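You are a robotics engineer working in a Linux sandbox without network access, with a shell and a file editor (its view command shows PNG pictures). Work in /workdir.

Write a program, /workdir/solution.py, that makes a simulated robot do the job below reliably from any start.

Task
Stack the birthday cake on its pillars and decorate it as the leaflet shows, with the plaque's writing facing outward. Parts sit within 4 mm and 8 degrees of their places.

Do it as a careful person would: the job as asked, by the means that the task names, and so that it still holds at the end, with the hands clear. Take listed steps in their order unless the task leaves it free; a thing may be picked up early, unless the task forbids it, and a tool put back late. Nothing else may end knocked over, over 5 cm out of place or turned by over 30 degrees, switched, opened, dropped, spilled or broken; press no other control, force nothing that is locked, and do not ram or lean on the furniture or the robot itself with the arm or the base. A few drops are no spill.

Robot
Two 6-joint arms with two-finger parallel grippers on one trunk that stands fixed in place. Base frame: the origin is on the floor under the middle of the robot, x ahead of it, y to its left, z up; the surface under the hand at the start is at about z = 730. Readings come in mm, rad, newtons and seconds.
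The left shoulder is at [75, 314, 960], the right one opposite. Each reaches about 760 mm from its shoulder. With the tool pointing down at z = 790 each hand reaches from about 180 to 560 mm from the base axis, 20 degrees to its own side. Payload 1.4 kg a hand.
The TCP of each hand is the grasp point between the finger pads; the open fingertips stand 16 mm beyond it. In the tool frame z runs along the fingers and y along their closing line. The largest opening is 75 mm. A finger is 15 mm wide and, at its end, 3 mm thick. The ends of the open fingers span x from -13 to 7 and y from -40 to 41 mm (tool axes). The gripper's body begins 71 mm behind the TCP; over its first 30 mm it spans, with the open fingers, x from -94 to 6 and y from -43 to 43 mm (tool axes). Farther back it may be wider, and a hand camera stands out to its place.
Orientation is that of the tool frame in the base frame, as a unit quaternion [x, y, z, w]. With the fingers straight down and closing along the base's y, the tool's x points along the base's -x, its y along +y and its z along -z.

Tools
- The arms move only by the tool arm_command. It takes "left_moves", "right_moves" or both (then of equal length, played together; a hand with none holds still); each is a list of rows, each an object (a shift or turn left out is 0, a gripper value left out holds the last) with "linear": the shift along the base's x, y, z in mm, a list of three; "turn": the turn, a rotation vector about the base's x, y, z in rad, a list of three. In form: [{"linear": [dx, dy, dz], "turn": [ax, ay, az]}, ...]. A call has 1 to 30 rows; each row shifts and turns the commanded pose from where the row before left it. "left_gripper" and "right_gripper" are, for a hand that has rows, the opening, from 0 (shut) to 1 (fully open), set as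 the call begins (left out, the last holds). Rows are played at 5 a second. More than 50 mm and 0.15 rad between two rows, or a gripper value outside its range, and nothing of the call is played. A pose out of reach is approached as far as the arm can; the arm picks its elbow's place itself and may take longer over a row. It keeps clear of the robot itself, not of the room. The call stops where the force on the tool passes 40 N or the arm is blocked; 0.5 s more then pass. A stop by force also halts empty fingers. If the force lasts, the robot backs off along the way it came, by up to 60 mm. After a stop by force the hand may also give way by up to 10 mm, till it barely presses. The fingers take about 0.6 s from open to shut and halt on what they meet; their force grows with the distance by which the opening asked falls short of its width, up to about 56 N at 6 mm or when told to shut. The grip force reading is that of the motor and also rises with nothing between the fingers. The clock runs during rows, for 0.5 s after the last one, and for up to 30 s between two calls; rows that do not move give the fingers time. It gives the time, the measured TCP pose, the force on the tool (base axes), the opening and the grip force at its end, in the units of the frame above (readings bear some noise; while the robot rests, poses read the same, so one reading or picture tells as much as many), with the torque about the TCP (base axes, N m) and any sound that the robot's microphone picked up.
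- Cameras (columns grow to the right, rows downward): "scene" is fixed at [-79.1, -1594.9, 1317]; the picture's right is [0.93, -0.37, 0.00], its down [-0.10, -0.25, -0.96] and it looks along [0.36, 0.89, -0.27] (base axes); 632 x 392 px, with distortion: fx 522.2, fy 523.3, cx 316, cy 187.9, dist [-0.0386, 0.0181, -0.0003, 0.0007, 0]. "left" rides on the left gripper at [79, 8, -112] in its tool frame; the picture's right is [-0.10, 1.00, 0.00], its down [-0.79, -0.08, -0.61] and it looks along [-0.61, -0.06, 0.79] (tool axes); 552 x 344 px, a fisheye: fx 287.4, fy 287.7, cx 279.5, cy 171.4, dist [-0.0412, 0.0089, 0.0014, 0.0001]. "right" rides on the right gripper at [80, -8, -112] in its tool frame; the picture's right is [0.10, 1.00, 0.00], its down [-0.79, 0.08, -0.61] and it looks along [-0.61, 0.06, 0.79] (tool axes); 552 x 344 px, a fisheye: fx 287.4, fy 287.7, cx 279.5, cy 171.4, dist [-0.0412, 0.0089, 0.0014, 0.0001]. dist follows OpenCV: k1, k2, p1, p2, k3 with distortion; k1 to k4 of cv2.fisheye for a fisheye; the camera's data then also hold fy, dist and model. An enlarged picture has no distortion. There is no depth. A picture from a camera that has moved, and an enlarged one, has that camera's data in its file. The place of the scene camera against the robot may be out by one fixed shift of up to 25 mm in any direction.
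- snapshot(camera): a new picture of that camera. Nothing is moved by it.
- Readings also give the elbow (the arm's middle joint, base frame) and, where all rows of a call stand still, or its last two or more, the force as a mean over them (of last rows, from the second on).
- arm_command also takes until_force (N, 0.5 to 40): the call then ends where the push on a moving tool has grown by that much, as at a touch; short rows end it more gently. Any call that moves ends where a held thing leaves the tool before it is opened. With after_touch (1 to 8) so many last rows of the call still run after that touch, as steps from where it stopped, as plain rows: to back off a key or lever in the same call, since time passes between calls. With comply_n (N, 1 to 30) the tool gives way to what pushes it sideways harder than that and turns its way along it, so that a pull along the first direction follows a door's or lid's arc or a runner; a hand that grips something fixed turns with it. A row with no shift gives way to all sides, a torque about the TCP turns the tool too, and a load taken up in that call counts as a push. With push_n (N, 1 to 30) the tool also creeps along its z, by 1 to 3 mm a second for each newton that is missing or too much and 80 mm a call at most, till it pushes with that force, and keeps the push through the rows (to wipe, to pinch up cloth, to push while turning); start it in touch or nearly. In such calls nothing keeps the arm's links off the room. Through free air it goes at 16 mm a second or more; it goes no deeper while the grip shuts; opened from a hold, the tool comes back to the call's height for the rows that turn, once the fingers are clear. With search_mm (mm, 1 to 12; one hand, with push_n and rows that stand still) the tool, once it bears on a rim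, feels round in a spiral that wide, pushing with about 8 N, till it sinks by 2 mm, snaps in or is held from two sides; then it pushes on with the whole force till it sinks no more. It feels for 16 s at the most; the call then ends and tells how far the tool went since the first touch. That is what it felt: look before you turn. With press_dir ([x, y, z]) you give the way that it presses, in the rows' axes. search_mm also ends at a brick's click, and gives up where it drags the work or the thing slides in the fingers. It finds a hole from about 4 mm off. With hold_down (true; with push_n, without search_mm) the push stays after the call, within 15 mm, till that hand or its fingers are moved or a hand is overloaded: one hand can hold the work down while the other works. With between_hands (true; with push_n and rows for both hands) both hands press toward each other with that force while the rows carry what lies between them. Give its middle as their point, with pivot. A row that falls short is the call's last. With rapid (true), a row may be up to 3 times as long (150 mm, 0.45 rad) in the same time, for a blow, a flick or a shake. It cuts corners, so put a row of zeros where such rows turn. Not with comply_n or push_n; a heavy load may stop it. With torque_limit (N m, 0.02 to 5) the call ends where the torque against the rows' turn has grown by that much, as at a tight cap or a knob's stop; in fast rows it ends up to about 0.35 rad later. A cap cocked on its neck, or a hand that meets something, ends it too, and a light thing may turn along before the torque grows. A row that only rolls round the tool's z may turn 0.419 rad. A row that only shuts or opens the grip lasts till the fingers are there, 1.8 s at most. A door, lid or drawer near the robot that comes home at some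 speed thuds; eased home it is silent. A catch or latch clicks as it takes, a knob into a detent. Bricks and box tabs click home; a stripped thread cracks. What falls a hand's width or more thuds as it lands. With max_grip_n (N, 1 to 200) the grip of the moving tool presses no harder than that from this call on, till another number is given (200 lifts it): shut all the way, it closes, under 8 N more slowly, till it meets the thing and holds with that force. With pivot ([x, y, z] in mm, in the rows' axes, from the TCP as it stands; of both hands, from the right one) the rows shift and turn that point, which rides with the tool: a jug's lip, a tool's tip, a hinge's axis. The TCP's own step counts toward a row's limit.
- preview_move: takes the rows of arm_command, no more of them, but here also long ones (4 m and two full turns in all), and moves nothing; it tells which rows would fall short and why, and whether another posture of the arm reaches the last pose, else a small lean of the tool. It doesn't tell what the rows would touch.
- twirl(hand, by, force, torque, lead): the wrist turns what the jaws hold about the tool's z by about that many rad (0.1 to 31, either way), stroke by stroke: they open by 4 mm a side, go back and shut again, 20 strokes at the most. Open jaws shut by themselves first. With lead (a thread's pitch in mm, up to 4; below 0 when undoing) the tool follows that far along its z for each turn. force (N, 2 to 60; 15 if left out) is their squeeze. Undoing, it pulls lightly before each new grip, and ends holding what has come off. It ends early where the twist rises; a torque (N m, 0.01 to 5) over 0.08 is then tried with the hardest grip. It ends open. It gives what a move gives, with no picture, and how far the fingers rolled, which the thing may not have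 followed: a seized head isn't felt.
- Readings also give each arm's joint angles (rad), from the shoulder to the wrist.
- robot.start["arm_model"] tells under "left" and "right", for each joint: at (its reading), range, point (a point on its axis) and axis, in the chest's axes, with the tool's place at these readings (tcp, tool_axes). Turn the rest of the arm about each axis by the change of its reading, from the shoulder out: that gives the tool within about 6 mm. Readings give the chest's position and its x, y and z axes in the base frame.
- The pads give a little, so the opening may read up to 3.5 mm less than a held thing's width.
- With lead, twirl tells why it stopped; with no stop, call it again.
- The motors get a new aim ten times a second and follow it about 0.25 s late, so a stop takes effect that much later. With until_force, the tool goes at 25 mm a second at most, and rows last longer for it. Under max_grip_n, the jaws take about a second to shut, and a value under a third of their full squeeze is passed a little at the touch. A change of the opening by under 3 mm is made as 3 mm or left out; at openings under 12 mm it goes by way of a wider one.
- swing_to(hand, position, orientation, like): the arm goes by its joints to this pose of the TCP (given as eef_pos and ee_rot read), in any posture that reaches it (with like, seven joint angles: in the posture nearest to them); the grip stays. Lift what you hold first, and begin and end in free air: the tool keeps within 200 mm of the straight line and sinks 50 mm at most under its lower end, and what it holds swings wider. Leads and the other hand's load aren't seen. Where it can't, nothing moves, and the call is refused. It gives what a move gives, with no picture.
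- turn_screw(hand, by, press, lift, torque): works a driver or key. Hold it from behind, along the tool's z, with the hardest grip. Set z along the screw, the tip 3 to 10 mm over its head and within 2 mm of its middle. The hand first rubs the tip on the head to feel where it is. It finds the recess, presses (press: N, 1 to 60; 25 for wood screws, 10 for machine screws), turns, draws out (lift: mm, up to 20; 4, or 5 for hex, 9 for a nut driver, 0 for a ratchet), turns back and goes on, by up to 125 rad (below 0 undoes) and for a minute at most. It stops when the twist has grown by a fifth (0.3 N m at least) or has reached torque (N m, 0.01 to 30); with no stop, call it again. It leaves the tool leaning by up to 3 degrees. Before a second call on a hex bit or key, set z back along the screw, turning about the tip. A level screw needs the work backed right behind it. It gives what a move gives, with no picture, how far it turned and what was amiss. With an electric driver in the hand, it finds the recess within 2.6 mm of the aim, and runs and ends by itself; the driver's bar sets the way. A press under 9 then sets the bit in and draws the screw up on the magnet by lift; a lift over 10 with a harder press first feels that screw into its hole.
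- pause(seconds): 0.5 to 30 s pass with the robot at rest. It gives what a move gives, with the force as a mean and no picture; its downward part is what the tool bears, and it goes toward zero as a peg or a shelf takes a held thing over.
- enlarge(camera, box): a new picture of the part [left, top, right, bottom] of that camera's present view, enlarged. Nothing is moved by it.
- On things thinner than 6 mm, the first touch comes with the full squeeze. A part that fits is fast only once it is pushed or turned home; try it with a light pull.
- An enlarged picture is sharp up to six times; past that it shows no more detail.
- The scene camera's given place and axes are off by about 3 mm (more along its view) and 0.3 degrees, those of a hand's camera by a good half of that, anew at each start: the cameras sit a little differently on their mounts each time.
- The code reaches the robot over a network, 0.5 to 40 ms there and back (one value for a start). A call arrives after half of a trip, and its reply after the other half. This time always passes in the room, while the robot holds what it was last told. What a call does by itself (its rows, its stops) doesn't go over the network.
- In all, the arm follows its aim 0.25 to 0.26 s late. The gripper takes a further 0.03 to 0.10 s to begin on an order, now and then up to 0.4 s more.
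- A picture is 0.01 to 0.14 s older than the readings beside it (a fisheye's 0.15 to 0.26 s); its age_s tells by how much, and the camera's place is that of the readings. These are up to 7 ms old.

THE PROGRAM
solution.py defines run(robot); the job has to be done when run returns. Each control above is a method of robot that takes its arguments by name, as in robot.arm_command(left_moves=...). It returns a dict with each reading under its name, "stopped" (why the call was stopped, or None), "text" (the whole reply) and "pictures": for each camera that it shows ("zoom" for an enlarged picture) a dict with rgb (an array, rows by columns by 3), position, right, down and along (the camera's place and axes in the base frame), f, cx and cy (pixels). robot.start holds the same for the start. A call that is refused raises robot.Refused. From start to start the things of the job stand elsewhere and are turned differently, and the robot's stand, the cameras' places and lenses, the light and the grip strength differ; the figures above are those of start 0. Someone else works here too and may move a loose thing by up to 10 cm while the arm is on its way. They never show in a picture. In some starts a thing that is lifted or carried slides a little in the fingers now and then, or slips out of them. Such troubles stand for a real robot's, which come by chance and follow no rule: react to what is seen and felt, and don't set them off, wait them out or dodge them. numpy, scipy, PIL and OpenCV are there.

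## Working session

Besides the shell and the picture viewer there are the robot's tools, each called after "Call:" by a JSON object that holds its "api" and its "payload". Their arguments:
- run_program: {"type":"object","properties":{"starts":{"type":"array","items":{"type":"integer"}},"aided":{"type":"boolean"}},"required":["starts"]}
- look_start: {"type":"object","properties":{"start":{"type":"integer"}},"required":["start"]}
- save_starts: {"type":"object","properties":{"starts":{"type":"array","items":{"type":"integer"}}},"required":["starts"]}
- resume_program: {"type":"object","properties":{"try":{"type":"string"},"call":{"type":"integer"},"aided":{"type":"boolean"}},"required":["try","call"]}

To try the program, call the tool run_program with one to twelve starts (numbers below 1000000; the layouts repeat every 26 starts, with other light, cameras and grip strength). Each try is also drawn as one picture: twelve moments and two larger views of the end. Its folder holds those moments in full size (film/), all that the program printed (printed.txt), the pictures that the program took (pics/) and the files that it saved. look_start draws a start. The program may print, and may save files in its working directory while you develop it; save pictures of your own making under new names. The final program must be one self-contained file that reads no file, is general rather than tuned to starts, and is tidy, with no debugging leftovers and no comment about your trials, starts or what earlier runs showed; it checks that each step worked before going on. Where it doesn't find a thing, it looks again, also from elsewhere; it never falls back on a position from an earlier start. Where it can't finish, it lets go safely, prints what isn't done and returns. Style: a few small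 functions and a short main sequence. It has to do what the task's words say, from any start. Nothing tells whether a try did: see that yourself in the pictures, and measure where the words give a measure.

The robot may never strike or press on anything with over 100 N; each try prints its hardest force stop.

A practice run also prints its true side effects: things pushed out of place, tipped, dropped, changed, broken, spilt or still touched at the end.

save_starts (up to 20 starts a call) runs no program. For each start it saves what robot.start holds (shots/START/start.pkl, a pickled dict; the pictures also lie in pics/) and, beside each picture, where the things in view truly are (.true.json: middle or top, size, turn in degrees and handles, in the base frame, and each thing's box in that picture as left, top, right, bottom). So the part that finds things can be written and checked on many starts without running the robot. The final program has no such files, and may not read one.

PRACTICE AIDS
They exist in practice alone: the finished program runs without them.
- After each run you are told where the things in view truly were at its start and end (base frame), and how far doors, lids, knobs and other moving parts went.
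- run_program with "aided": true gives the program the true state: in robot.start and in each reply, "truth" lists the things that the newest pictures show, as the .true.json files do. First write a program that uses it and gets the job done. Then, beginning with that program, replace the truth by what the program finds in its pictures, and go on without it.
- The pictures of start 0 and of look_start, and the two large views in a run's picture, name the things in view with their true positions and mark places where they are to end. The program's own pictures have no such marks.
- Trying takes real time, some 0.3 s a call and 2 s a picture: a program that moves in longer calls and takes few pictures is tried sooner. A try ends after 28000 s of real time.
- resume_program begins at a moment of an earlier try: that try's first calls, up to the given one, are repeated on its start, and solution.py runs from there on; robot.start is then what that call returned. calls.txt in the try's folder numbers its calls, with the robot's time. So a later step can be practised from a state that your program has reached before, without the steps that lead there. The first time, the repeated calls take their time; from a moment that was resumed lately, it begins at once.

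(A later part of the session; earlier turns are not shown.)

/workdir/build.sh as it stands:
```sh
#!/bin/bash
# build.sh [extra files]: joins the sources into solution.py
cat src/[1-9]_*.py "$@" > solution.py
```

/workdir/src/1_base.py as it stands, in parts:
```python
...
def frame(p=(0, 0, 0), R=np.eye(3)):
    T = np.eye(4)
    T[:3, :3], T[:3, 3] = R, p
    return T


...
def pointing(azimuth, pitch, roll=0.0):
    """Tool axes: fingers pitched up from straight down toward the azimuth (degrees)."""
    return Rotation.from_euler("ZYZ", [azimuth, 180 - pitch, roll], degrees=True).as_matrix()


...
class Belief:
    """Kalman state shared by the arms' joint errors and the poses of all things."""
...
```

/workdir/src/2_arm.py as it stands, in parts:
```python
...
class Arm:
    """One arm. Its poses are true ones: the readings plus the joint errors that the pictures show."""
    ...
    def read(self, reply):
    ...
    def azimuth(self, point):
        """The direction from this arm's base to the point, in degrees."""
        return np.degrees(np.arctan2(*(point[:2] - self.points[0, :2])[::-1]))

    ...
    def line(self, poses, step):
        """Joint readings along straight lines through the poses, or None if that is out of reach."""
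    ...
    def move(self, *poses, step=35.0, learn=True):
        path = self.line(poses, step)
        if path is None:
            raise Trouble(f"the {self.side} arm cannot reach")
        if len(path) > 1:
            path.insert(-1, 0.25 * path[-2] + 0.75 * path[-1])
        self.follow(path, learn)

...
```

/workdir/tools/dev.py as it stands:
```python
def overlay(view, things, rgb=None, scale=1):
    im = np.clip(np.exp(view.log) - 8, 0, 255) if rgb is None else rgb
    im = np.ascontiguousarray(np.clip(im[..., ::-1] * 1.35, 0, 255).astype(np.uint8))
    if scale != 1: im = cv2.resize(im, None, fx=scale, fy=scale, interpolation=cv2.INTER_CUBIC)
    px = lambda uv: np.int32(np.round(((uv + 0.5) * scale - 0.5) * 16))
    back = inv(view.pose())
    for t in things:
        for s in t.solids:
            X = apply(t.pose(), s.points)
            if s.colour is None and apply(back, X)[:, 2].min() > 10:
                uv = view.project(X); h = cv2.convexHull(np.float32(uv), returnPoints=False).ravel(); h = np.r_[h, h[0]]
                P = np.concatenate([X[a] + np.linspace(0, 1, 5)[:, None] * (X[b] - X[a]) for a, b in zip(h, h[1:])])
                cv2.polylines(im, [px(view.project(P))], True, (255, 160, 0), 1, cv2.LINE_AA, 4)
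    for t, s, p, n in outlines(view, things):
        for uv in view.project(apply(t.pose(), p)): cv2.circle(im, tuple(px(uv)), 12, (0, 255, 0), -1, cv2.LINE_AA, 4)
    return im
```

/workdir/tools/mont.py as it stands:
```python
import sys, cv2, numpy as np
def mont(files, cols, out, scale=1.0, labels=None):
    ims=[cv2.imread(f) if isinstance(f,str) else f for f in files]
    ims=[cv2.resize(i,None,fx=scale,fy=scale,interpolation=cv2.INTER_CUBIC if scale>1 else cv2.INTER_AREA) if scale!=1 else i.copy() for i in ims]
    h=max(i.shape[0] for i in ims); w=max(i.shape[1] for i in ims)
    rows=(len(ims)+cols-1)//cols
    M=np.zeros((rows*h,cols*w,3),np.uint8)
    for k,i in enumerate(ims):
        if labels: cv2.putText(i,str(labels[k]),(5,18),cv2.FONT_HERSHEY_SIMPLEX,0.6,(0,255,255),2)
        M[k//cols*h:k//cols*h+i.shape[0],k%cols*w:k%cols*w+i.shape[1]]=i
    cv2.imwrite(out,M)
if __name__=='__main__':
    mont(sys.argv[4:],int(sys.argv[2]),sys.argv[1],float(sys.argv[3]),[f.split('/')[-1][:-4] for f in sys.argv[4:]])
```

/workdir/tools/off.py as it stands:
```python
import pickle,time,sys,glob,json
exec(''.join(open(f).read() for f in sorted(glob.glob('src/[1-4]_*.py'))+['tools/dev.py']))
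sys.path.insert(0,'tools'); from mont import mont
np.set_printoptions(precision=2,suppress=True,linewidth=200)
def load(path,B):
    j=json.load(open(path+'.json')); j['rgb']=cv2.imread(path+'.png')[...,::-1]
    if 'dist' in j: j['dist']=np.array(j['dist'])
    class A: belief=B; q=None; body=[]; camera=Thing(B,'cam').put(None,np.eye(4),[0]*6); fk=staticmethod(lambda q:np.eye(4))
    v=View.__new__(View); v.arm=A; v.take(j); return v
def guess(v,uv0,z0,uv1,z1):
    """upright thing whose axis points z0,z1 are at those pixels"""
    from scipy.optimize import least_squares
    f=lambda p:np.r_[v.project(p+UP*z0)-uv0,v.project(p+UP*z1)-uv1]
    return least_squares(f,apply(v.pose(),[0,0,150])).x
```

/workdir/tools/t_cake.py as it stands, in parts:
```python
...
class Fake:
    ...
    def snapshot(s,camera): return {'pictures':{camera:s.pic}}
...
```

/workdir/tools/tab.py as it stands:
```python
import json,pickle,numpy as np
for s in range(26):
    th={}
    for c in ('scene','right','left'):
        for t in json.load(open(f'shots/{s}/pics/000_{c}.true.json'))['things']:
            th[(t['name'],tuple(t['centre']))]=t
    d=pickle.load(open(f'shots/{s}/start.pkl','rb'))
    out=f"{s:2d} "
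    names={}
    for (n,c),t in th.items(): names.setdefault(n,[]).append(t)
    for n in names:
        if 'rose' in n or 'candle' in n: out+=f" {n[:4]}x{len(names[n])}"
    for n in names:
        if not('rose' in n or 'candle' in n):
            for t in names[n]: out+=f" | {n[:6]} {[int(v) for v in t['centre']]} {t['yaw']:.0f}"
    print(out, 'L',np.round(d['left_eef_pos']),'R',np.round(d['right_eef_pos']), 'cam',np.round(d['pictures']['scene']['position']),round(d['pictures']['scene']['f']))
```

```bash
cd /workdir && python3 tools/tab.py | sed -e 's/ L \[.*cam/ cam/' -e 's/pinkx[0-9] //; s/yellx[0-9]//; s/bluex[0-9]//; s/| gold [^|]*//' | cut -c1-200; python3 tools/mont.py view/m1.png 4 0.62 $(for s in 0 1 2 3 5 6 7 8 9 10 11 12 13 14 15 16; do echo shots/$s/pics/000_scene.png; done)
```

```text
 0    | large  [571, -36, 775] -96 | small  [558, -297, 807] -95 
 1    | large  [588, -30, 775] -93 | small  [442, -281, 807] -89 
 2    | large  [587, -20, 775] -89 | small  [552, -265, 807] -90 
 3    | large  [610, -39, 775] -87 | small  [564, -293, 807] -94 
 4    | large  [604, -46, 775] -89 | small  [551, -301, 807] -90 
 5    | large  [603, -34, 775] -95 | small  [535, -290, 807] -90 
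 6    | large  [617, -34, 775] -93 | small  [500, -295, 807] -93 
 7    | large  [566, -34, 775] -84 | small  [550, -293, 807] -87 
 8    | large  [590, -30, 775] -86 | small  [526, -300, 807] -88 
 9    | large  [591, -44, 775] -88 | small  [535, -290, 807] -90 
10    | large  [582, -37, 775] -88 | small  [597, -290, 807] -96 
11    | large  [569, -39, 775] -91 | small  [525, -292, 807] -88 
12    | large  [630, -40, 775] -94 | small  [558, -297, 807] -93 
13    | large  [642, 8, 775] -90 | small  [554, -243, 807] -87 
14    | large  [604, -24, 775] -90 | small  [464, -289, 807] -95 
15    | large  [604, -35, 775] -85 | small  [527, -297, 807] -91 
16    | large  [633, -30, 775] -89 | small  [580, -296, 807] -90 
17    | large  [585, -43, 775] -88 | small  [528, -294, 807] -86 
18    | large  [586, -26, 775] -87 | small  [416, -292, 807] -94 
19    | large  [616, -25, 775] -87 | small  [581, -278, 807] -87 
20    | large  [636, -35, 775] -84 | small  [535, -292, 807] -88 
21    | large  [613, 25, 775] -90 | small  [561, -234, 807] -86 
22    | large  [646, 15, 775] -85 | small  [511, -252, 807] -90 
23    | large  [571, 24, 775] -92 | small  [594, -242, 807] -93 
24    | large  [671, -29, 775] -91 | small  [513, -284, 807] -95 
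25    | large  [601, 6, 775] -87 | small  [603, -249, 807] -90 
```

View /workdir/view/m1.png

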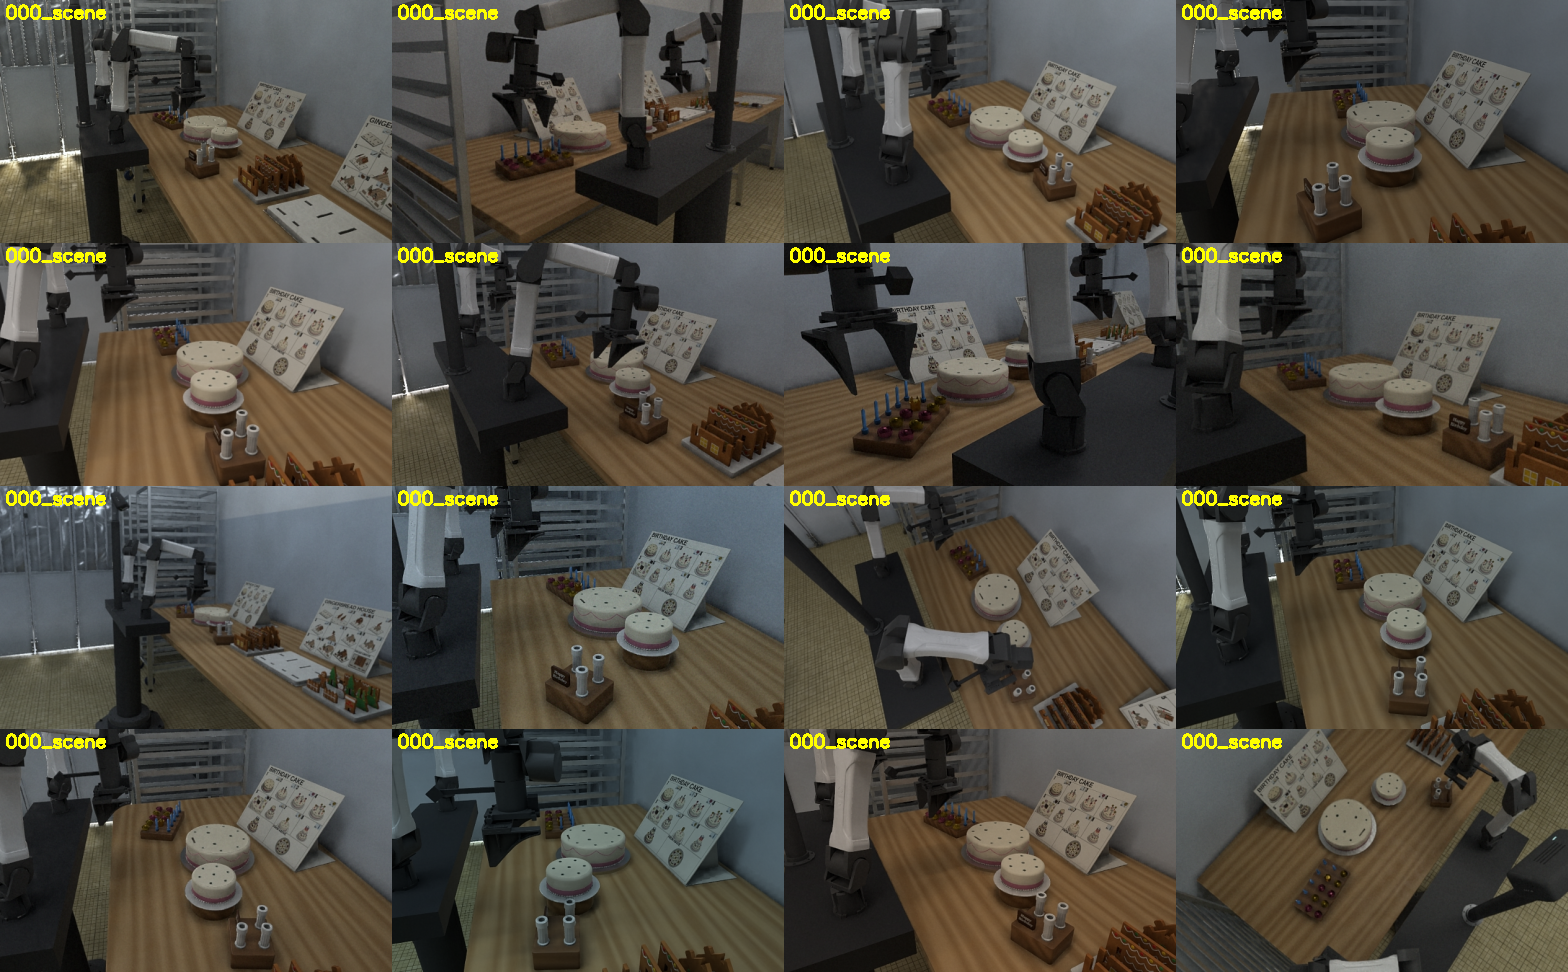

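```bash
cd /workdir && cat > /tmp/t3.py <<'EOF'
exec(open('tools/off.py').read())
ims=[]
def rect(p,z):
    xs=np.arange(900,0,-3.); ys=np.arange(480,-800,-3.)
    X=np.stack([*np.meshgrid(xs,ys,indexing='ij'),np.full((len(xs),len(ys)),z)],-1).reshape(-1,3)
    R=np.array([p['right'],p['down'],p['along']]); C=(X-p['position'])@R.T
    K=np.array([[p['f'],0,p['cx']],[0,p.get('fy',p['f']),p['cy']],[0,0,1]])
    uv=cv2.projectPoints(C,np.zeros(3),np.zeros(3),K,np.array(p.get('dist',[0]*5),float))[0].reshape(len(xs),len(ys),2).astype(np.float32)
    im=cv2.remap(p['rgb'][...,::-1].copy(),uv[...,0],uv[...,1],cv2.INTER_LINEAR); im=np.clip(im*(95/np.median(im[im>0])),0,255).astype(np.uint8)
    for x in range(100,900,100): cv2.line(im,(0,int((900-x)/3)),(im.shape[1],int((900-x)/3)),(255,255,0) if x!=500 else (0,255,255),1)
    for y in range(-700,480,100): cv2.line(im,(int((480-y)/3),0),(int((480-y)/3),300),(255,255,0) if y%500 else (0,255,255),1)
    return im
S=[3,5,10,11,12,13,14,16,4,18,21,23]
for s in S:
    st=pickle.load(open(f'shots/{s}/start.pkl','rb')); ims.append(rect(st['pictures']['scene'],730))
mont(ims,4,'view/m1.png',1,S)
EOF
python3 /tmp/t3.py
```

```text
(no output)
```

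View /workdir/view/m1.png

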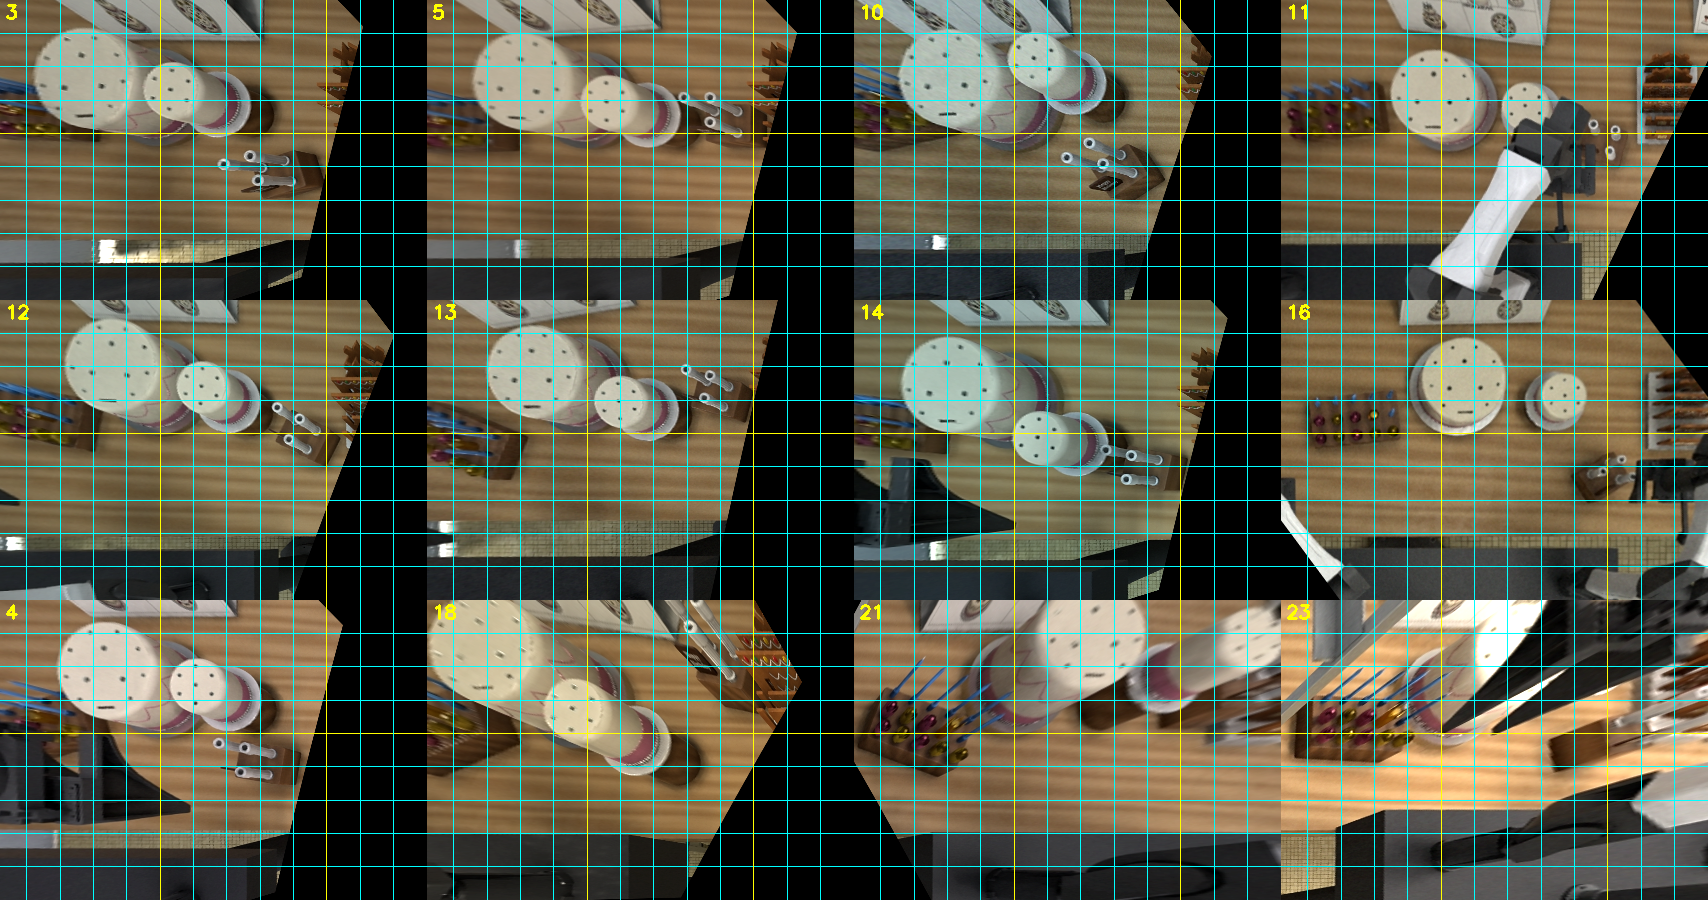

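```bash
cd /workdir
python3 - <<'EOF'
import json,glob
seen={}
for f in glob.glob('/workdir/shots/*/pics/*.true.json'):
    for t in json.load(open(f))['things']:
        seen.setdefault(t['name'],t)
for n,t in seen.items(): print(t)
EOF
cat > /tmp/survey.py <<'EOF'
import pickle
def viewpoint(point, azimuth, pitch, distance, lean=22):
    R = pointing(azimuth, pitch)
    return frame(point - R @ (distance * np.array([-np.sin(np.radians(lean)), 0, np.cos(np.radians(lean))]) + [79, 0, -112]), R)
def run(robot):
    B=Belief(); A={s:Arm(robot,s,B) for s in ('left','right')}; L,R=A['left'],A['right']
    shots=[]
    def keep(a,tag):
        r=robot.snapshot(camera=a.side)
        shots.append(dict(tag=tag,side=a.side,q=a.q,width=a.width,picture=r['pictures'][a.side],truth=r.get('truth')))
    park=lambda a:a.move(frame([270,430*(1 if a is L else -1),990],pointing(30*(1 if a is L else -1),5)))
    def look(a,tag,p,daz,pitch,d,lean):
        p=np.array(p,float)
        try: a.move(viewpoint(p,a.azimuth(p)+daz,pitch,d,lean)); keep(a,tag)
        except Trouble as e: print(tag,e)
    park(R)
    look(L,'tray',[510,290,762],0,15,400,22)
    look(L,'cake',[610,-10,820],0,25,400,22)
    park(L)
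    look(R,'cake',[610,-10,820],0,25,400,22)
    look(R,'tier',[520,-270,844],0,15,380,22)
    look(R,'block',[500,-450,800],0,15,400,22)
    look(R,'block2',[440,-450,800],25,5,400,18)
    pickle.dump(dict(start={k:v for k,v in robot.start.items() if k!='pictures'},shots=shots),open('shots.pkl','wb'))
EOF
./build.sh /tmp/survey.py
```

```text
{'name': 'large cake tier', 'centre': [610.0, -39.0, 775.0], 'size': [280.0, 280.0, 90.0], 'yaw': -87.0, 'tilt': 0, 'foot_top_z': [730.0, 820.0], 'box': [265, 162, 395, 243]}
{'name': 'small cake tier', 'centre': [564.0, -293.0, 807.0], 'size': [168.0, 168.0, 74.0], 'yaw': -94.0, 'tilt': 0, 'foot_top_z': [770.0, 844.0], 'box': [294, 204, 396, 278]}
{'name': 'pink sugar rose', 'centre': [510.0, 382.0, 760.0], 'size': [32.0, 32.0, 44.0], 'yaw': -91.0, 'tilt': 0, 'foot_top_z': [738.0, 783.0], 'box': [253, 145, 264, 152]}
{'name': 'yellow sugar rose', 'centre': [509.0, 330.0, 760.0], 'size': [32.0, 32.0, 44.0], 'yaw': -91.0, 'tilt': 0, 'foot_top_z': [738.0, 783.0], 'box': [254, 149, 266, 157]}
{'name': 'gold crown', 'centre': [557.0, 224.0, 765.0], 'size': [31.0, 31.0, 55.0], 'yaw': -91.0, 'tilt': 0, 'foot_top_z': [738.0, 793.0], 'box': [278, 154, 290, 169]}
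{'name': 'blue candle', 'centre': [556.0, 172.0, 782.0], 'size': [15.0, 15.0, 79.0], 'yaw': -91.0, 'tilt': 0, 'foot_top_z': [743.0, 822.0], 'box': [284, 151, 289, 171]}
```

Call:
{"api": "run_program", "payload": {"starts": [26,27,28,29,30,31,32,33,34,35,36,37], "aided": true}}

```text
start 26: the program ran to its end; ended at 26 s after 14 calls; force stops 0; side effects: none; picture: runs/014_start26/film.png
truly, at the start (base frame, mm): large cake tier middle [571.0, -36.0, 775.0], turned -96.0 degrees; small cake tier middle [558.0, -297.0, 807.0], turned -95.0 degrees; pink sugar rose middle [401.0, 368.0, 760.0], turned -78.0 degrees; yellow sugar rose middle [412.0, 317.0, 760.0], turned -78.0 degrees; pink sugar rose middle [423.0, 266.0, 760.0], turned -78.0 degrees; yellow sugar rose middle [434.0, 215.0, 760.0], turned -78.0 degrees; yellow sugar rose middle [445.0, 165.0, 760.0], turned -78.0 degrees; pink sugar rose middle [450.0, 379.0, 760.0], turned -78.0 degrees; yellow sugar rose middle [461.0, 328.0, 760.0], turned -78.0 degrees; pink sugar rose middle [473.0, 277.0, 760.0], turned -78.0 degrees; gold crown middle [484.0, 226.0, 765.0], turned -78.0 degrees; blue candle middle [495.0, 176.0, 782.0], turned -78.0 degrees; blue candle middle [500.0, 390.0, 782.0], turned -78.0 degrees; blue candle middle [511.0, 339.0, 782.0], turned -78.0 degrees; blue candle middle [522.0, 288.0, 782.0], turned -78.0 degrees; blue candle middle [534.0, 237.0, 782.0], turned -78.0 degrees
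truly, at the end (base frame, mm): large cake tier middle [571.0, -36.0, 775.0], turned -96.0 degrees; small cake tier middle [558.0, -297.0, 807.0], turned -95.0 degrees; pink sugar rose middle [401.0, 368.0, 760.0], turned -78.0 degrees; yellow sugar rose middle [412.0, 317.0, 760.0], turned -78.0 degrees; pink sugar rose middle [423.0, 266.0, 760.0], turned -78.0 degrees; yellow sugar rose middle [434.0, 215.0, 760.0], turned -78.0 degrees; yellow sugar rose middle [445.0, 165.0, 760.0], turned -78.0 degrees; pink sugar rose middle [450.0, 379.0, 760.0], turned -78.0 degrees; yellow sugar rose middle [461.0, 328.0, 760.0], turned -78.0 degrees; pink sugar rose middle [473.0, 277.0, 760.0], turned -78.0 degrees; gold crown middle [484.0, 226.0, 765.0], turned -78.0 degrees; blue candle middle [495.0, 176.0, 782.0], turned -78.0 degrees; blue candle middle [500.0, 390.0, 782.0], turned -78.0 degrees; blue candle middle [511.0, 339.0, 782.0], turned -78.0 degrees; blue candle middle [522.0, 288.0, 782.0], turned -78.0 degrees; blue candle middle [534.0, 237.0, 782.0], turned -78.0 degrees
block2 the right arm cannot reach

start 27: the program ran to its end; ended at 25 s after 14 calls; force stops 0; side effects: none; picture: runs/014_start27/film.png
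truly, at the start (base frame, mm): large cake tier middle [588.0, -30.0, 775.0], turned -93.0 degrees; small cake tier middle [442.0, -281.0, 807.0], turned -89.0 degrees; pink sugar rose middle [491.0, 395.0, 760.0], turned -102.0 degrees; yellow sugar rose middle [481.0, 344.0, 760.0], turned -102.0 degrees; pink sugar rose middle [470.0, 293.0, 760.0], turned -102.0 degrees; yellow sugar rose middle [459.0, 242.0, 760.0], turned -102.0 degrees; yellow sugar rose middle [449.0, 191.0, 760.0], turned -102.0 degrees; pink sugar rose middle [541.0, 385.0, 760.0], turned -102.0 degrees; yellow sugar rose middle [531.0, 334.0, 760.0], turned -102.0 degrees; pink sugar rose middle [520.0, 283.0, 760.0], turned -102.0 degrees; gold crown middle [509.0, 232.0, 765.0], turned -102.0 degrees; blue candle middle [499.0, 181.0, 782.0], turned -102.0 degrees; blue candle middle [591.0, 374.0, 782.0], turned -102.0 degrees; blue candle middle [580.0, 323.0, 782.0], turned -102.0 degrees; blue candle middle [570.0, 272.0, 782.0], turned -102.0 degrees; blue candle middle [559.0, 221.0, 782.0], turned -102.0 degrees
truly, at the end (base frame, mm): large cake tier middle [588.0, -30.0, 775.0], turned -93.0 degrees; small cake tier middle [442.0, -281.0, 807.0], turned -89.0 degrees; pink sugar rose middle [491.0, 395.0, 760.0], turned -102.0 degrees; yellow sugar rose middle [481.0, 344.0, 760.0], turned -102.0 degrees; pink sugar rose middle [470.0, 293.0, 760.0], turned -102.0 degrees; yellow sugar rose middle [459.0, 242.0, 760.0], turned -102.0 degrees; yellow sugar rose middle [449.0, 191.0, 760.0], turned -102.0 degrees; pink sugar rose middle [541.0, 385.0, 760.0], turned -102.0 degrees; yellow sugar rose middle [531.0, 334.0, 760.0], turned -102.0 degrees; pink sugar rose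 middle [520.0, 283.0, 760.0], turned -102.0 degrees; gold crown middle [509.0, 232.0, 765.0], turned -102.0 degrees; blue candle middle [499.0, 181.0, 782.0], turned -102.0 degrees; blue candle middle [591.0, 374.0, 782.0], turned -102.0 degrees; blue candle middle [580.0, 323.0, 782.0], turned -102.0 degrees; blue candle middle [570.0, 272.0, 782.0], turned -102.0 degrees; blue candle middle [559.0, 221.0, 782.0], turned -102.0 degrees
block2 the right arm cannot reach

start 28: the program ran to its end; ended at 27 s after 14 calls; force stops 0; side effects: none; picture: runs/014_start28/film.png
truly, at the start (base frame, mm): large cake tier middle [587.0, -20.0, 775.0], turned -89.0 degrees; small cake tier middle [552.0, -265.0, 807.0], turned -90.0 degrees; pink sugar rose middle [448.0, 371.0, 760.0], turned -88.0 degrees; yellow sugar rose middle [449.0, 319.0, 760.0], turned -88.0 degrees; pink sugar rose middle [451.0, 267.0, 760.0], turned -88.0 degrees; yellow sugar rose middle [453.0, 215.0, 760.0], turned -88.0 degrees; yellow sugar rose middle [454.0, 163.0, 760.0], turned -88.0 degrees; pink sugar rose middle [498.0, 373.0, 760.0], turned -88.0 degrees; yellow sugar rose middle [500.0, 321.0, 760.0], turned -88.0 degrees; pink sugar rose middle [502.0, 269.0, 760.0], turned -88.0 degrees; gold crown middle [504.0, 217.0, 765.0], turned -88.0 degrees; blue candle middle [505.0, 165.0, 782.0], turned -88.0 degrees; blue candle middle [549.0, 375.0, 782.0], turned -88.0 degrees; blue candle middle [551.0, 323.0, 782.0], turned -88.0 degrees; blue candle middle [553.0, 271.0, 782.0], turned -88.0 degrees; blue candle middle [555.0, 219.0, 782.0], turned -88.0 degrees
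truly, at the end (base frame, mm): large cake tier middle [587.0, -20.0, 775.0], turned -89.0 degrees; small cake tier middle [552.0, -265.0, 807.0], turned -90.0 degrees; pink sugar rose middle [448.0, 371.0, 760.0], turned -88.0 degrees; yellow sugar rose middle [449.0, 319.0, 760.0], turned -88.0 degrees; pink sugar rose middle [451.0, 267.0, 760.0], turned -88.0 degrees; yellow sugar rose middle [453.0, 215.0, 760.0], turned -88.0 degrees; yellow sugar rose middle [454.0, 163.0, 760.0], turned -88.0 degrees; pink sugar rose middle [498.0, 373.0, 760.0], turned -88.0 degrees; yellow sugar rose middle [500.0, 321.0, 760.0], turned -88.0 degrees; pink sugar rose middle [502.0, 269.0, 760.0], turned -88.0 degrees; gold crown middle [504.0, 217.0, 765.0], turned -88.0 degrees; blue candle middle [505.0, 165.0, 782.0], turned -88.0 degrees; blue candle middle [549.0, 375.0, 782.0], turned -88.0 degrees; blue candle middle [551.0, 323.0, 782.0], turned -88.0 degrees; blue candle middle [553.0, 271.0, 782.0], turned -88.0 degrees; blue candle middle [555.0, 219.0, 782.0], turned -88.0 degrees
block2 the right arm cannot reach

start 29: the program ran to its end; ended at 27 s after 14 calls; force stops 0; side effects: none; picture: runs/014_start29/film.png
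truly, at the start (base frame, mm): large cake tier middle [610.0, -39.0, 775.0], turned -87.0 degrees; small cake tier middle [564.0, -293.0, 807.0], turned -94.0 degrees; pink sugar rose middle [510.0, 382.0, 760.0], turned -91.0 degrees; yellow sugar rose middle [509.0, 330.0, 760.0], turned -91.0 degrees; pink sugar rose middle [507.0, 278.0, 760.0], turned -91.0 degrees; yellow sugar rose middle [506.0, 226.0, 760.0], turned -91.0 degrees; yellow sugar rose middle [505.0, 174.0, 760.0], turned -91.0 degrees; pink sugar rose middle [561.0, 380.0, 760.0], turned -91.0 degrees; yellow sugar rose middle [559.0, 328.0, 760.0], turned -91.0 degrees; pink sugar rose middle [558.0, 276.0, 760.0], turned -91.0 degrees; gold crown middle [557.0, 224.0, 765.0], turned -91.0 degrees; blue candle middle [556.0, 172.0, 782.0], turned -91.0 degrees; blue candle middle [612.0, 379.0, 782.0], turned -91.0 degrees; blue candle middle [610.0, 327.0, 782.0], turned -91.0 degrees; blue candle middle [609.0, 275.0, 782.0], turned -91.0 degrees; blue candle middle [608.0, 223.0, 782.0], turned -91.0 degrees
truly, at the end (base frame, mm): large cake tier middle [610.0, -39.0, 775.0], turned -87.0 degrees; small cake tier middle [564.0, -293.0, 807.0], turned -94.0 degrees; pink sugar rose middle [510.0, 382.0, 760.0], turned -91.0 degrees; yellow sugar rose middle [509.0, 330.0, 760.0], turned -91.0 degrees; pink sugar rose middle [507.0, 278.0, 760.0], turned -91.0 degrees; yellow sugar rose middle [506.0, 226.0, 760.0], turned -91.0 degrees; yellow sugar rose middle [505.0, 174.0, 760.0], turned -91.0 degrees; pink sugar rose middle [561.0, 380.0, 760.0], turned -91.0 degrees; yellow sugar rose middle [559.0, 328.0, 760.0], turned -91.0 degrees; pink sugar rose middle [558.0, 276.0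, 760.0], turned -91.0 degrees; gold crown middle [557.0, 224.0, 765.0], turned -91.0 degrees; blue candle middle [556.0, 172.0, 782.0], turned -91.0 degrees; blue candle middle [612.0, 379.0, 782.0], turned -91.0 degrees; blue candle middle [610.0, 327.0, 782.0], turned -91.0 degrees; blue candle middle [609.0, 275.0, 782.0], turned -91.0 degrees; blue candle middle [608.0, 223.0, 782.0], turned -91.0 degrees
block2 the right arm cannot reach

start 30: the program ran to its end; ended at 26 s after 14 calls; force stops 0; side effects: none; picture: runs/014_start30/film.png
truly, at the start (base frame, mm): large cake tier middle [604.0, -46.0, 775.0], turned -89.0 degrees; small cake tier middle [551.0, -301.0, 807.0], turned -90.0 degrees; pink sugar rose middle [410.0, 340.0, 760.0], turned -72.0 degrees; yellow sugar rose middle [425.0, 290.0, 760.0], turned -72.0 degrees; pink sugar rose middle [441.0, 241.0, 760.0], turned -72.0 degrees; yellow sugar rose middle [457.0, 191.0, 760.0], turned -72.0 degrees; yellow sugar rose middle [473.0, 142.0, 760.0], turned -72.0 degrees; pink sugar rose middle [458.0, 356.0, 760.0], turned -72.0 degrees; yellow sugar rose middle [474.0, 306.0, 760.0], turned -72.0 degrees; pink sugar rose middle [490.0, 257.0, 760.0], turned -72.0 degrees; gold crown middle [506.0, 207.0, 765.0], turned -72.0 degrees; blue candle middle [522.0, 158.0, 782.0], turned -72.0 degrees; blue candle middle [507.0, 371.0, 782.0], turned -72.0 degrees; blue candle middle [523.0, 322.0, 782.0], turned -72.0 degrees; blue candle middle [539.0, 272.0, 782.0], turned -72.0 degrees; blue candle middle [554.0, 223.0, 782.0], turned -72.0 degrees
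truly, at the end (base frame, mm): large cake tier middle [604.0, -46.0, 775.0], turned -89.0 degrees; small cake tier middle [551.0, -301.0, 807.0], turned -90.0 degrees; pink sugar rose middle [410.0, 340.0, 760.0], turned -72.0 degrees; yellow sugar rose middle [425.0, 290.0, 760.0], turned -72.0 degrees; pink sugar rose middle [441.0, 241.0, 760.0], turned -72.0 degrees; yellow sugar rose middle [457.0, 191.0, 760.0], turned -72.0 degrees; yellow sugar rose middle [473.0, 142.0, 760.0], turned -72.0 degrees; pink sugar rose middle [458.0, 356.0, 760.0], turned -72.0 degrees; yellow sugar rose middle [474.0, 306.0, 760.0], turned -72.0 degrees; pink sugar rose middle [490.0, 257.0, 760.0], turned -72.0 degrees; gold crown middle [506.0, 207.0, 765.0], turned -72.0 degrees; blue candle middle [522.0, 158.0, 782.0], turned -72.0 degrees; blue candle middle [507.0, 371.0, 782.0], turned -72.0 degrees; blue candle middle [523.0, 322.0, 782.0], turned -72.0 degrees; blue candle middle [539.0, 272.0, 782.0], turned -72.0 degrees; blue candle middle [554.0, 223.0, 782.0], turned -72.0 degrees
block2 the right arm cannot reach

start 31: the program ran to its end; ended at 27 s after 14 calls; force stops 0; side effects: none; picture: runs/014_start31/film.png
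truly, at the start (base frame, mm): large cake tier middle [603.0, -34.0, 775.0], turned -95.0 degrees; small cake tier middle [535.0, -290.0, 807.0], turned -90.0 degrees; pink sugar rose middle [473.0, 415.0, 760.0], turned -88.0 degrees; yellow sugar rose middle [475.0, 363.0, 760.0], turned -88.0 degrees; pink sugar rose middle [476.0, 311.0, 760.0], turned -88.0 degrees; yellow sugar rose middle [478.0, 259.0, 760.0], turned -88.0 degrees; yellow sugar rose middle [479.0, 207.0, 760.0], turned -88.0 degrees; pink sugar rose middle [524.0, 417.0, 760.0], turned -88.0 degrees; yellow sugar rose middle [526.0, 365.0, 760.0], turned -88.0 degrees; pink sugar rose middle [527.0, 313.0, 760.0], turned -88.0 degrees; gold crown middle [529.0, 261.0, 765.0], turned -88.0 degrees; blue candle middle [530.0, 209.0, 782.0], turned -88.0 degrees; blue candle middle [575.0, 418.0, 782.0], turned -88.0 degrees; blue candle middle [577.0, 366.0, 782.0], turned -88.0 degrees; blue candle middle [578.0, 314.0, 782.0], turned -88.0 degrees; blue candle middle [580.0, 262.0, 782.0], turned -88.0 degrees
truly, at the end (base frame, mm): large cake tier middle [603.0, -34.0, 775.0], turned -95.0 degrees; small cake tier middle [535.0, -290.0, 807.0], turned -90.0 degrees; pink sugar rose middle [473.0, 415.0, 760.0], turned -88.0 degrees; yellow sugar rose middle [475.0, 363.0, 760.0], turned -88.0 degrees; pink sugar rose middle [476.0, 311.0, 760.0], turned -88.0 degrees; yellow sugar rose middle [478.0, 259.0, 760.0], turned -88.0 degrees; yellow sugar rose middle [479.0, 207.0, 760.0], turned -88.0 degrees; pink sugar rose middle [524.0, 417.0, 760.0], turned -88.0 degrees; yellow sugar rose middle [526.0, 365.0, 760.0], turned -88.0 degrees; pink sugar rose middle [527.0, 313.0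, 760.0], turned -88.0 degrees; gold crown middle [529.0, 261.0, 765.0], turned -88.0 degrees; blue candle middle [530.0, 209.0, 782.0], turned -88.0 degrees; blue candle middle [575.0, 418.0, 782.0], turned -88.0 degrees; blue candle middle [577.0, 366.0, 782.0], turned -88.0 degrees; blue candle middle [578.0, 314.0, 782.0], turned -88.0 degrees; blue candle middle [580.0, 262.0, 782.0], turned -88.0 degrees
block2 the right arm cannot reach

start 32: the program ran to its end; ended at 26 s after 14 calls; force stops 0; side effects: none; picture: runs/014_start32/film.png
truly, at the start (base frame, mm): large cake tier middle [617.0, -34.0, 775.0], turned -93.0 degrees; small cake tier middle [500.0, -295.0, 807.0], turned -93.0 degrees; pink sugar rose middle [451.0, 391.0, 760.0], turned -101.0 degrees; yellow sugar rose middle [441.0, 340.0, 760.0], turned -101.0 degrees; pink sugar rose middle [431.0, 289.0, 760.0], turned -101.0 degrees; yellow sugar rose middle [421.0, 238.0, 760.0], turned -101.0 degrees; yellow sugar rose middle [411.0, 187.0, 760.0], turned -101.0 degrees; pink sugar rose middle [501.0, 381.0, 760.0], turned -101.0 degrees; yellow sugar rose middle [491.0, 330.0, 760.0], turned -101.0 degrees; pink sugar rose middle [481.0, 279.0, 760.0], turned -101.0 degrees; gold crown middle [471.0, 228.0, 765.0], turned -101.0 degrees; blue candle middle [461.0, 177.0, 782.0], turned -101.0 degrees; blue candle middle [551.0, 371.0, 782.0], turned -101.0 degrees; blue candle middle [541.0, 320.0, 782.0], turned -101.0 degrees; blue candle middle [531.0, 269.0, 782.0], turned -101.0 degrees; blue candle middle [521.0, 218.0, 782.0], turned -101.0 degrees
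truly, at the end (base frame, mm): large cake tier middle [617.0, -34.0, 775.0], turned -93.0 degrees; small cake tier middle [500.0, -295.0, 807.0], turned -93.0 degrees; pink sugar rose middle [451.0, 391.0, 760.0], turned -101.0 degrees; yellow sugar rose middle [441.0, 340.0, 760.0], turned -101.0 degrees; pink sugar rose middle [431.0, 289.0, 760.0], turned -101.0 degrees; yellow sugar rose middle [421.0, 238.0, 760.0], turned -101.0 degrees; yellow sugar rose middle [411.0, 187.0, 760.0], turned -101.0 degrees; pink sugar rose middle [501.0, 381.0, 760.0], turned -101.0 degrees; yellow sugar rose middle [491.0, 330.0, 760.0], turned -101.0 degrees; pink sugar rose middle [481.0, 279.0, 760.0], turned -101.0 degrees; gold crown middle [471.0, 228.0, 765.0], turned -101.0 degrees; blue candle middle [461.0, 177.0, 782.0], turned -101.0 degrees; blue candle middle [551.0, 371.0, 782.0], turned -101.0 degrees; blue candle middle [541.0, 320.0, 782.0], turned -101.0 degrees; blue candle middle [531.0, 269.0, 782.0], turned -101.0 degrees; blue candle middle [521.0, 218.0, 782.0], turned -101.0 degrees
block2 the right arm cannot reach

start 33: the program ran to its end; ended at 25 s after 14 calls; force stops 0; side effects: none; picture: runs/014_start33/film.png
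truly, at the start (base frame, mm): large cake tier middle [566.0, -34.0, 775.0], turned -84.0 degrees; small cake tier middle [550.0, -293.0, 807.0], turned -87.0 degrees; pink sugar rose middle [400.0, 349.0, 760.0], turned -62.0 degrees; yellow sugar rose middle [425.0, 304.0, 760.0], turned -62.0 degrees; pink sugar rose middle [449.0, 258.0, 760.0], turned -62.0 degrees; yellow sugar rose middle [474.0, 212.0, 760.0], turned -62.0 degrees; yellow sugar rose middle [499.0, 167.0, 760.0], turned -62.0 degrees; pink sugar rose middle [445.0, 374.0, 760.0], turned -62.0 degrees; yellow sugar rose middle [470.0, 328.0, 760.0], turned -62.0 degrees; pink sugar rose middle [494.0, 282.0, 760.0], turned -62.0 degrees; gold crown middle [519.0, 237.0, 765.0], turned -62.0 degrees; blue candle middle [544.0, 191.0, 782.0], turned -62.0 degrees; blue candle middle [490.0, 398.0, 782.0], turned -62.0 degrees; blue candle middle [514.0, 352.0, 782.0], turned -62.0 degrees; blue candle middle [539.0, 307.0, 782.0], turned -62.0 degrees; blue candle middle [564.0, 261.0, 782.0], turned -62.0 degrees
truly, at the end (base frame, mm): large cake tier middle [566.0, -34.0, 775.0], turned -84.0 degrees; small cake tier middle [550.0, -293.0, 807.0], turned -87.0 degrees; pink sugar rose middle [400.0, 349.0, 760.0], turned -62.0 degrees; yellow sugar rose middle [425.0, 304.0, 760.0], turned -62.0 degrees; pink sugar rose middle [449.0, 258.0, 760.0], turned -62.0 degrees; yellow sugar rose middle [474.0, 212.0, 760.0], turned -62.0 degrees; yellow sugar rose middle [499.0, 167.0, 760.0], turned -62.0 degrees; pink sugar rose middle [445.0, 374.0, 760.0], turned -62.0 degrees; yellow sugar rose middle [470.0, 328.0, 760.0], turned -62.0 degrees; pink sugar rose middle [494.0, 282.0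, 760.0], turned -62.0 degrees; gold crown middle [519.0, 237.0, 765.0], turned -62.0 degrees; blue candle middle [544.0, 191.0, 782.0], turned -62.0 degrees; blue candle middle [490.0, 398.0, 782.0], turned -62.0 degrees; blue candle middle [514.0, 352.0, 782.0], turned -62.0 degrees; blue candle middle [539.0, 307.0, 782.0], turned -62.0 degrees; blue candle middle [564.0, 261.0, 782.0], turned -62.0 degrees
block2 the right arm cannot reach

start 34: the program ran to its end; ended at 27 s after 14 calls; force stops 0; side effects: none; picture: runs/014_start34/film.png
truly, at the start (base frame, mm): large cake tier middle [590.0, -30.0, 775.0], turned -86.0 degrees; small cake tier middle [526.0, -300.0, 807.0], turned -88.0 degrees; pink sugar rose middle [482.0, 399.0, 760.0], turned -103.0 degrees; yellow sugar rose middle [471.0, 349.0, 760.0], turned -103.0 degrees; pink sugar rose middle [459.0, 298.0, 760.0], turned -103.0 degrees; yellow sugar rose middle [447.0, 247.0, 760.0], turned -103.0 degrees; yellow sugar rose middle [436.0, 197.0, 760.0], turned -103.0 degrees; pink sugar rose middle [532.0, 388.0, 760.0], turned -103.0 degrees; yellow sugar rose middle [520.0, 337.0, 760.0], turned -103.0 degrees; pink sugar rose middle [509.0, 287.0, 760.0], turned -103.0 degrees; gold crown middle [497.0, 236.0, 765.0], turned -103.0 degrees; blue candle middle [485.0, 185.0, 782.0], turned -103.0 degrees; blue candle middle [582.0, 376.0, 782.0], turned -103.0 degrees; blue candle middle [570.0, 326.0, 782.0], turned -103.0 degrees; blue candle middle [558.0, 275.0, 782.0], turned -103.0 degrees; blue candle middle [547.0, 224.0, 782.0], turned -103.0 degrees
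truly, at the end (base frame, mm): large cake tier middle [590.0, -30.0, 775.0], turned -86.0 degrees; small cake tier middle [526.0, -300.0, 807.0], turned -88.0 degrees; pink sugar rose middle [482.0, 399.0, 760.0], turned -103.0 degrees; yellow sugar rose middle [471.0, 349.0, 760.0], turned -103.0 degrees; pink sugar rose middle [459.0, 298.0, 760.0], turned -103.0 degrees; yellow sugar rose middle [447.0, 247.0, 760.0], turned -103.0 degrees; yellow sugar rose middle [436.0, 197.0, 760.0], turned -103.0 degrees; pink sugar rose middle [532.0, 388.0, 760.0], turned -103.0 degrees; yellow sugar rose middle [520.0, 337.0, 760.0], turned -103.0 degrees; pink sugar rose middle [509.0, 287.0, 760.0], turned -103.0 degrees; gold crown middle [497.0, 236.0, 765.0], turned -103.0 degrees; blue candle middle [485.0, 185.0, 782.0], turned -103.0 degrees; blue candle middle [582.0, 376.0, 782.0], turned -103.0 degrees; blue candle middle [570.0, 326.0, 782.0], turned -103.0 degrees; blue candle middle [558.0, 275.0, 782.0], turned -103.0 degrees; blue candle middle [547.0, 224.0, 782.0], turned -103.0 degrees
block2 the right arm cannot reach

start 35: the program ran to its end; ended at 25 s after 14 calls; force stops 0; side effects: none; picture: runs/014_start35/film.png
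truly, at the start (base frame, mm): large cake tier middle [591.0, -44.0, 775.0], turned -88.0 degrees; small cake tier middle [535.0, -290.0, 807.0], turned -90.0 degrees; pink sugar rose middle [496.0, 382.0, 760.0], turned -108.0 degrees; yellow sugar rose middle [480.0, 333.0, 760.0], turned -108.0 degrees; pink sugar rose middle [464.0, 283.0, 760.0], turned -108.0 degrees; yellow sugar rose middle [447.0, 234.0, 760.0], turned -108.0 degrees; yellow sugar rose middle [431.0, 185.0, 760.0], turned -108.0 degrees; pink sugar rose middle [545.0, 366.0, 760.0], turned -108.0 degrees; yellow sugar rose middle [528.0, 317.0, 760.0], turned -108.0 degrees; pink sugar rose middle [512.0, 267.0, 760.0], turned -108.0 degrees; gold crown middle [496.0, 218.0, 765.0], turned -108.0 degrees; blue candle middle [480.0, 169.0, 782.0], turned -108.0 degrees; blue candle middle [593.0, 350.0, 782.0], turned -108.0 degrees; blue candle middle [577.0, 301.0, 782.0], turned -108.0 degrees; blue candle middle [561.0, 251.0, 782.0], turned -108.0 degrees; blue candle middle [544.0, 202.0, 782.0], turned -108.0 degrees
truly, at the end (base frame, mm): large cake tier middle [591.0, -44.0, 775.0], turned -88.0 degrees; small cake tier middle [535.0, -290.0, 807.0], turned -90.0 degrees; pink sugar rose middle [496.0, 382.0, 760.0], turned -108.0 degrees; yellow sugar rose middle [480.0, 333.0, 760.0], turned -108.0 degrees; pink sugar rose middle [464.0, 283.0, 760.0], turned -108.0 degrees; yellow sugar rose middle [447.0, 234.0, 760.0], turned -108.0 degrees; yellow sugar rose middle [431.0, 185.0, 760.0], turned -108.0 degrees; pink sugar rose middle [545.0, 366.0, 760.0], turned -108.0 degrees; yellow sugar rose middle [528.0, 317.0, 760.0], turned -108.0 degrees; pink sugar rose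 middle [512.0, 267.0, 760.0], turned -108.0 degrees; gold crown middle [496.0, 218.0, 765.0], turned -108.0 degrees; blue candle middle [480.0, 169.0, 782.0], turned -108.0 degrees; blue candle middle [593.0, 350.0, 782.0], turned -108.0 degrees; blue candle middle [577.0, 301.0, 782.0], turned -108.0 degrees; blue candle middle [561.0, 251.0, 782.0], turned -108.0 degrees; blue candle middle [544.0, 202.0, 782.0], turned -108.0 degrees
block2 the right arm cannot reach

start 36: the program ran to its end; ended at 25 s after 14 calls; force stops 0; side effects: none; picture: runs/014_start36/film.png
truly, at the start (base frame, mm): large cake tier middle [582.0, -37.0, 775.0], turned -88.0 degrees; small cake tier middle [597.0, -290.0, 807.0], turned -96.0 degrees; pink sugar rose middle [467.0, 359.0, 760.0], turned -78.0 degrees; yellow sugar rose middle [478.0, 309.0, 760.0], turned -78.0 degrees; pink sugar rose middle [489.0, 258.0, 760.0], turned -78.0 degrees; yellow sugar rose middle [500.0, 207.0, 760.0], turned -78.0 degrees; yellow sugar rose middle [512.0, 156.0, 760.0], turned -78.0 degrees; pink sugar rose middle [517.0, 370.0, 760.0], turned -78.0 degrees; yellow sugar rose middle [528.0, 320.0, 760.0], turned -78.0 degrees; pink sugar rose middle [539.0, 269.0, 760.0], turned -78.0 degrees; gold crown middle [550.0, 218.0, 765.0], turned -78.0 degrees; blue candle middle [561.0, 167.0, 782.0], turned -78.0 degrees; blue candle middle [566.0, 381.0, 782.0], turned -78.0 degrees; blue candle middle [578.0, 331.0, 782.0], turned -78.0 degrees; blue candle middle [589.0, 280.0, 782.0], turned -78.0 degrees; blue candle middle [600.0, 229.0, 782.0], turned -78.0 degrees
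truly, at the end (base frame, mm): large cake tier middle [582.0, -37.0, 775.0], turned -88.0 degrees; small cake tier middle [597.0, -290.0, 807.0], turned -96.0 degrees; pink sugar rose middle [467.0, 359.0, 760.0], turned -78.0 degrees; yellow sugar rose middle [478.0, 309.0, 760.0], turned -78.0 degrees; pink sugar rose middle [489.0, 258.0, 760.0], turned -78.0 degrees; yellow sugar rose middle [500.0, 207.0, 760.0], turned -78.0 degrees; yellow sugar rose middle [512.0, 156.0, 760.0], turned -78.0 degrees; pink sugar rose middle [517.0, 370.0, 760.0], turned -78.0 degrees; yellow sugar rose middle [528.0, 320.0, 760.0], turned -78.0 degrees; pink sugar rose middle [539.0, 269.0, 760.0], turned -78.0 degrees; gold crown middle [550.0, 218.0, 765.0], turned -78.0 degrees; blue candle middle [561.0, 167.0, 782.0], turned -78.0 degrees; blue candle middle [566.0, 381.0, 782.0], turned -78.0 degrees; blue candle middle [578.0, 331.0, 782.0], turned -78.0 degrees; blue candle middle [589.0, 280.0, 782.0], turned -78.0 degrees; blue candle middle [600.0, 229.0, 782.0], turned -78.0 degrees
block2 the right arm cannot reach

start 37: the program ran to its end; ended at 25 s after 14 calls; force stops 0; side effects: none; picture: runs/014_start37/film.png
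truly, at the start (base frame, mm): large cake tier middle [569.0, -39.0, 775.0], turned -91.0 degrees; small cake tier middle [525.0, -292.0, 807.0], turned -88.0 degrees; pink sugar rose middle [477.0, 375.0, 760.0], turned -83.0 degrees; yellow sugar rose middle [483.0, 324.0, 760.0], turned -83.0 degrees; pink sugar rose middle [490.0, 272.0, 760.0], turned -83.0 degrees; yellow sugar rose middle [497.0, 221.0, 760.0], turned -83.0 degrees; yellow sugar rose middle [503.0, 169.0, 760.0], turned -83.0 degrees; pink sugar rose middle [527.0, 382.0, 760.0], turned -83.0 degrees; yellow sugar rose middle [534.0, 330.0, 760.0], turned -83.0 degrees; pink sugar rose middle [541.0, 279.0, 760.0], turned -83.0 degrees; gold crown middle [547.0, 227.0, 765.0], turned -83.0 degrees; blue candle middle [554.0, 176.0, 782.0], turned -83.0 degrees; blue candle middle [578.0, 389.0, 782.0], turned -83.0 degrees; blue candle middle [584.0, 337.0, 782.0], turned -83.0 degrees; blue candle middle [591.0, 285.0, 782.0], turned -83.0 degrees; blue candle middle [598.0, 234.0, 782.0], turned -83.0 degrees
truly, at the end (base frame, mm): large cake tier middle [569.0, -39.0, 775.0], turned -91.0 degrees; small cake tier middle [525.0, -292.0, 807.0], turned -88.0 degrees; pink sugar rose middle [477.0, 375.0, 760.0], turned -83.0 degrees; yellow sugar rose middle [483.0, 324.0, 760.0], turned -83.0 degrees; pink sugar rose middle [490.0, 272.0, 760.0], turned -83.0 degrees; yellow sugar rose middle [497.0, 221.0, 760.0], turned -83.0 degrees; yellow sugar rose middle [503.0, 169.0, 760.0], turned -83.0 degrees; pink sugar rose middle [527.0, 382.0, 760.0], turned -83.0 degrees; yellow sugar rose middle [534.0, 330.0, 760.0], turned -83.0 degrees; pink sugar rose middle [541.0, 279.0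, 760.0], turned -83.0 degrees; gold crown middle [547.0, 227.0, 765.0], turned -83.0 degrees; blue candle middle [554.0, 176.0, 782.0], turned -83.0 degrees; blue candle middle [578.0, 389.0, 782.0], turned -83.0 degrees; blue candle middle [584.0, 337.0, 782.0], turned -83.0 degrees; blue candle middle [591.0, 285.0, 782.0], turned -83.0 degrees; blue candle middle [598.0, 234.0, 782.0], turned -83.0 degrees
block2 the right arm cannot reach
```

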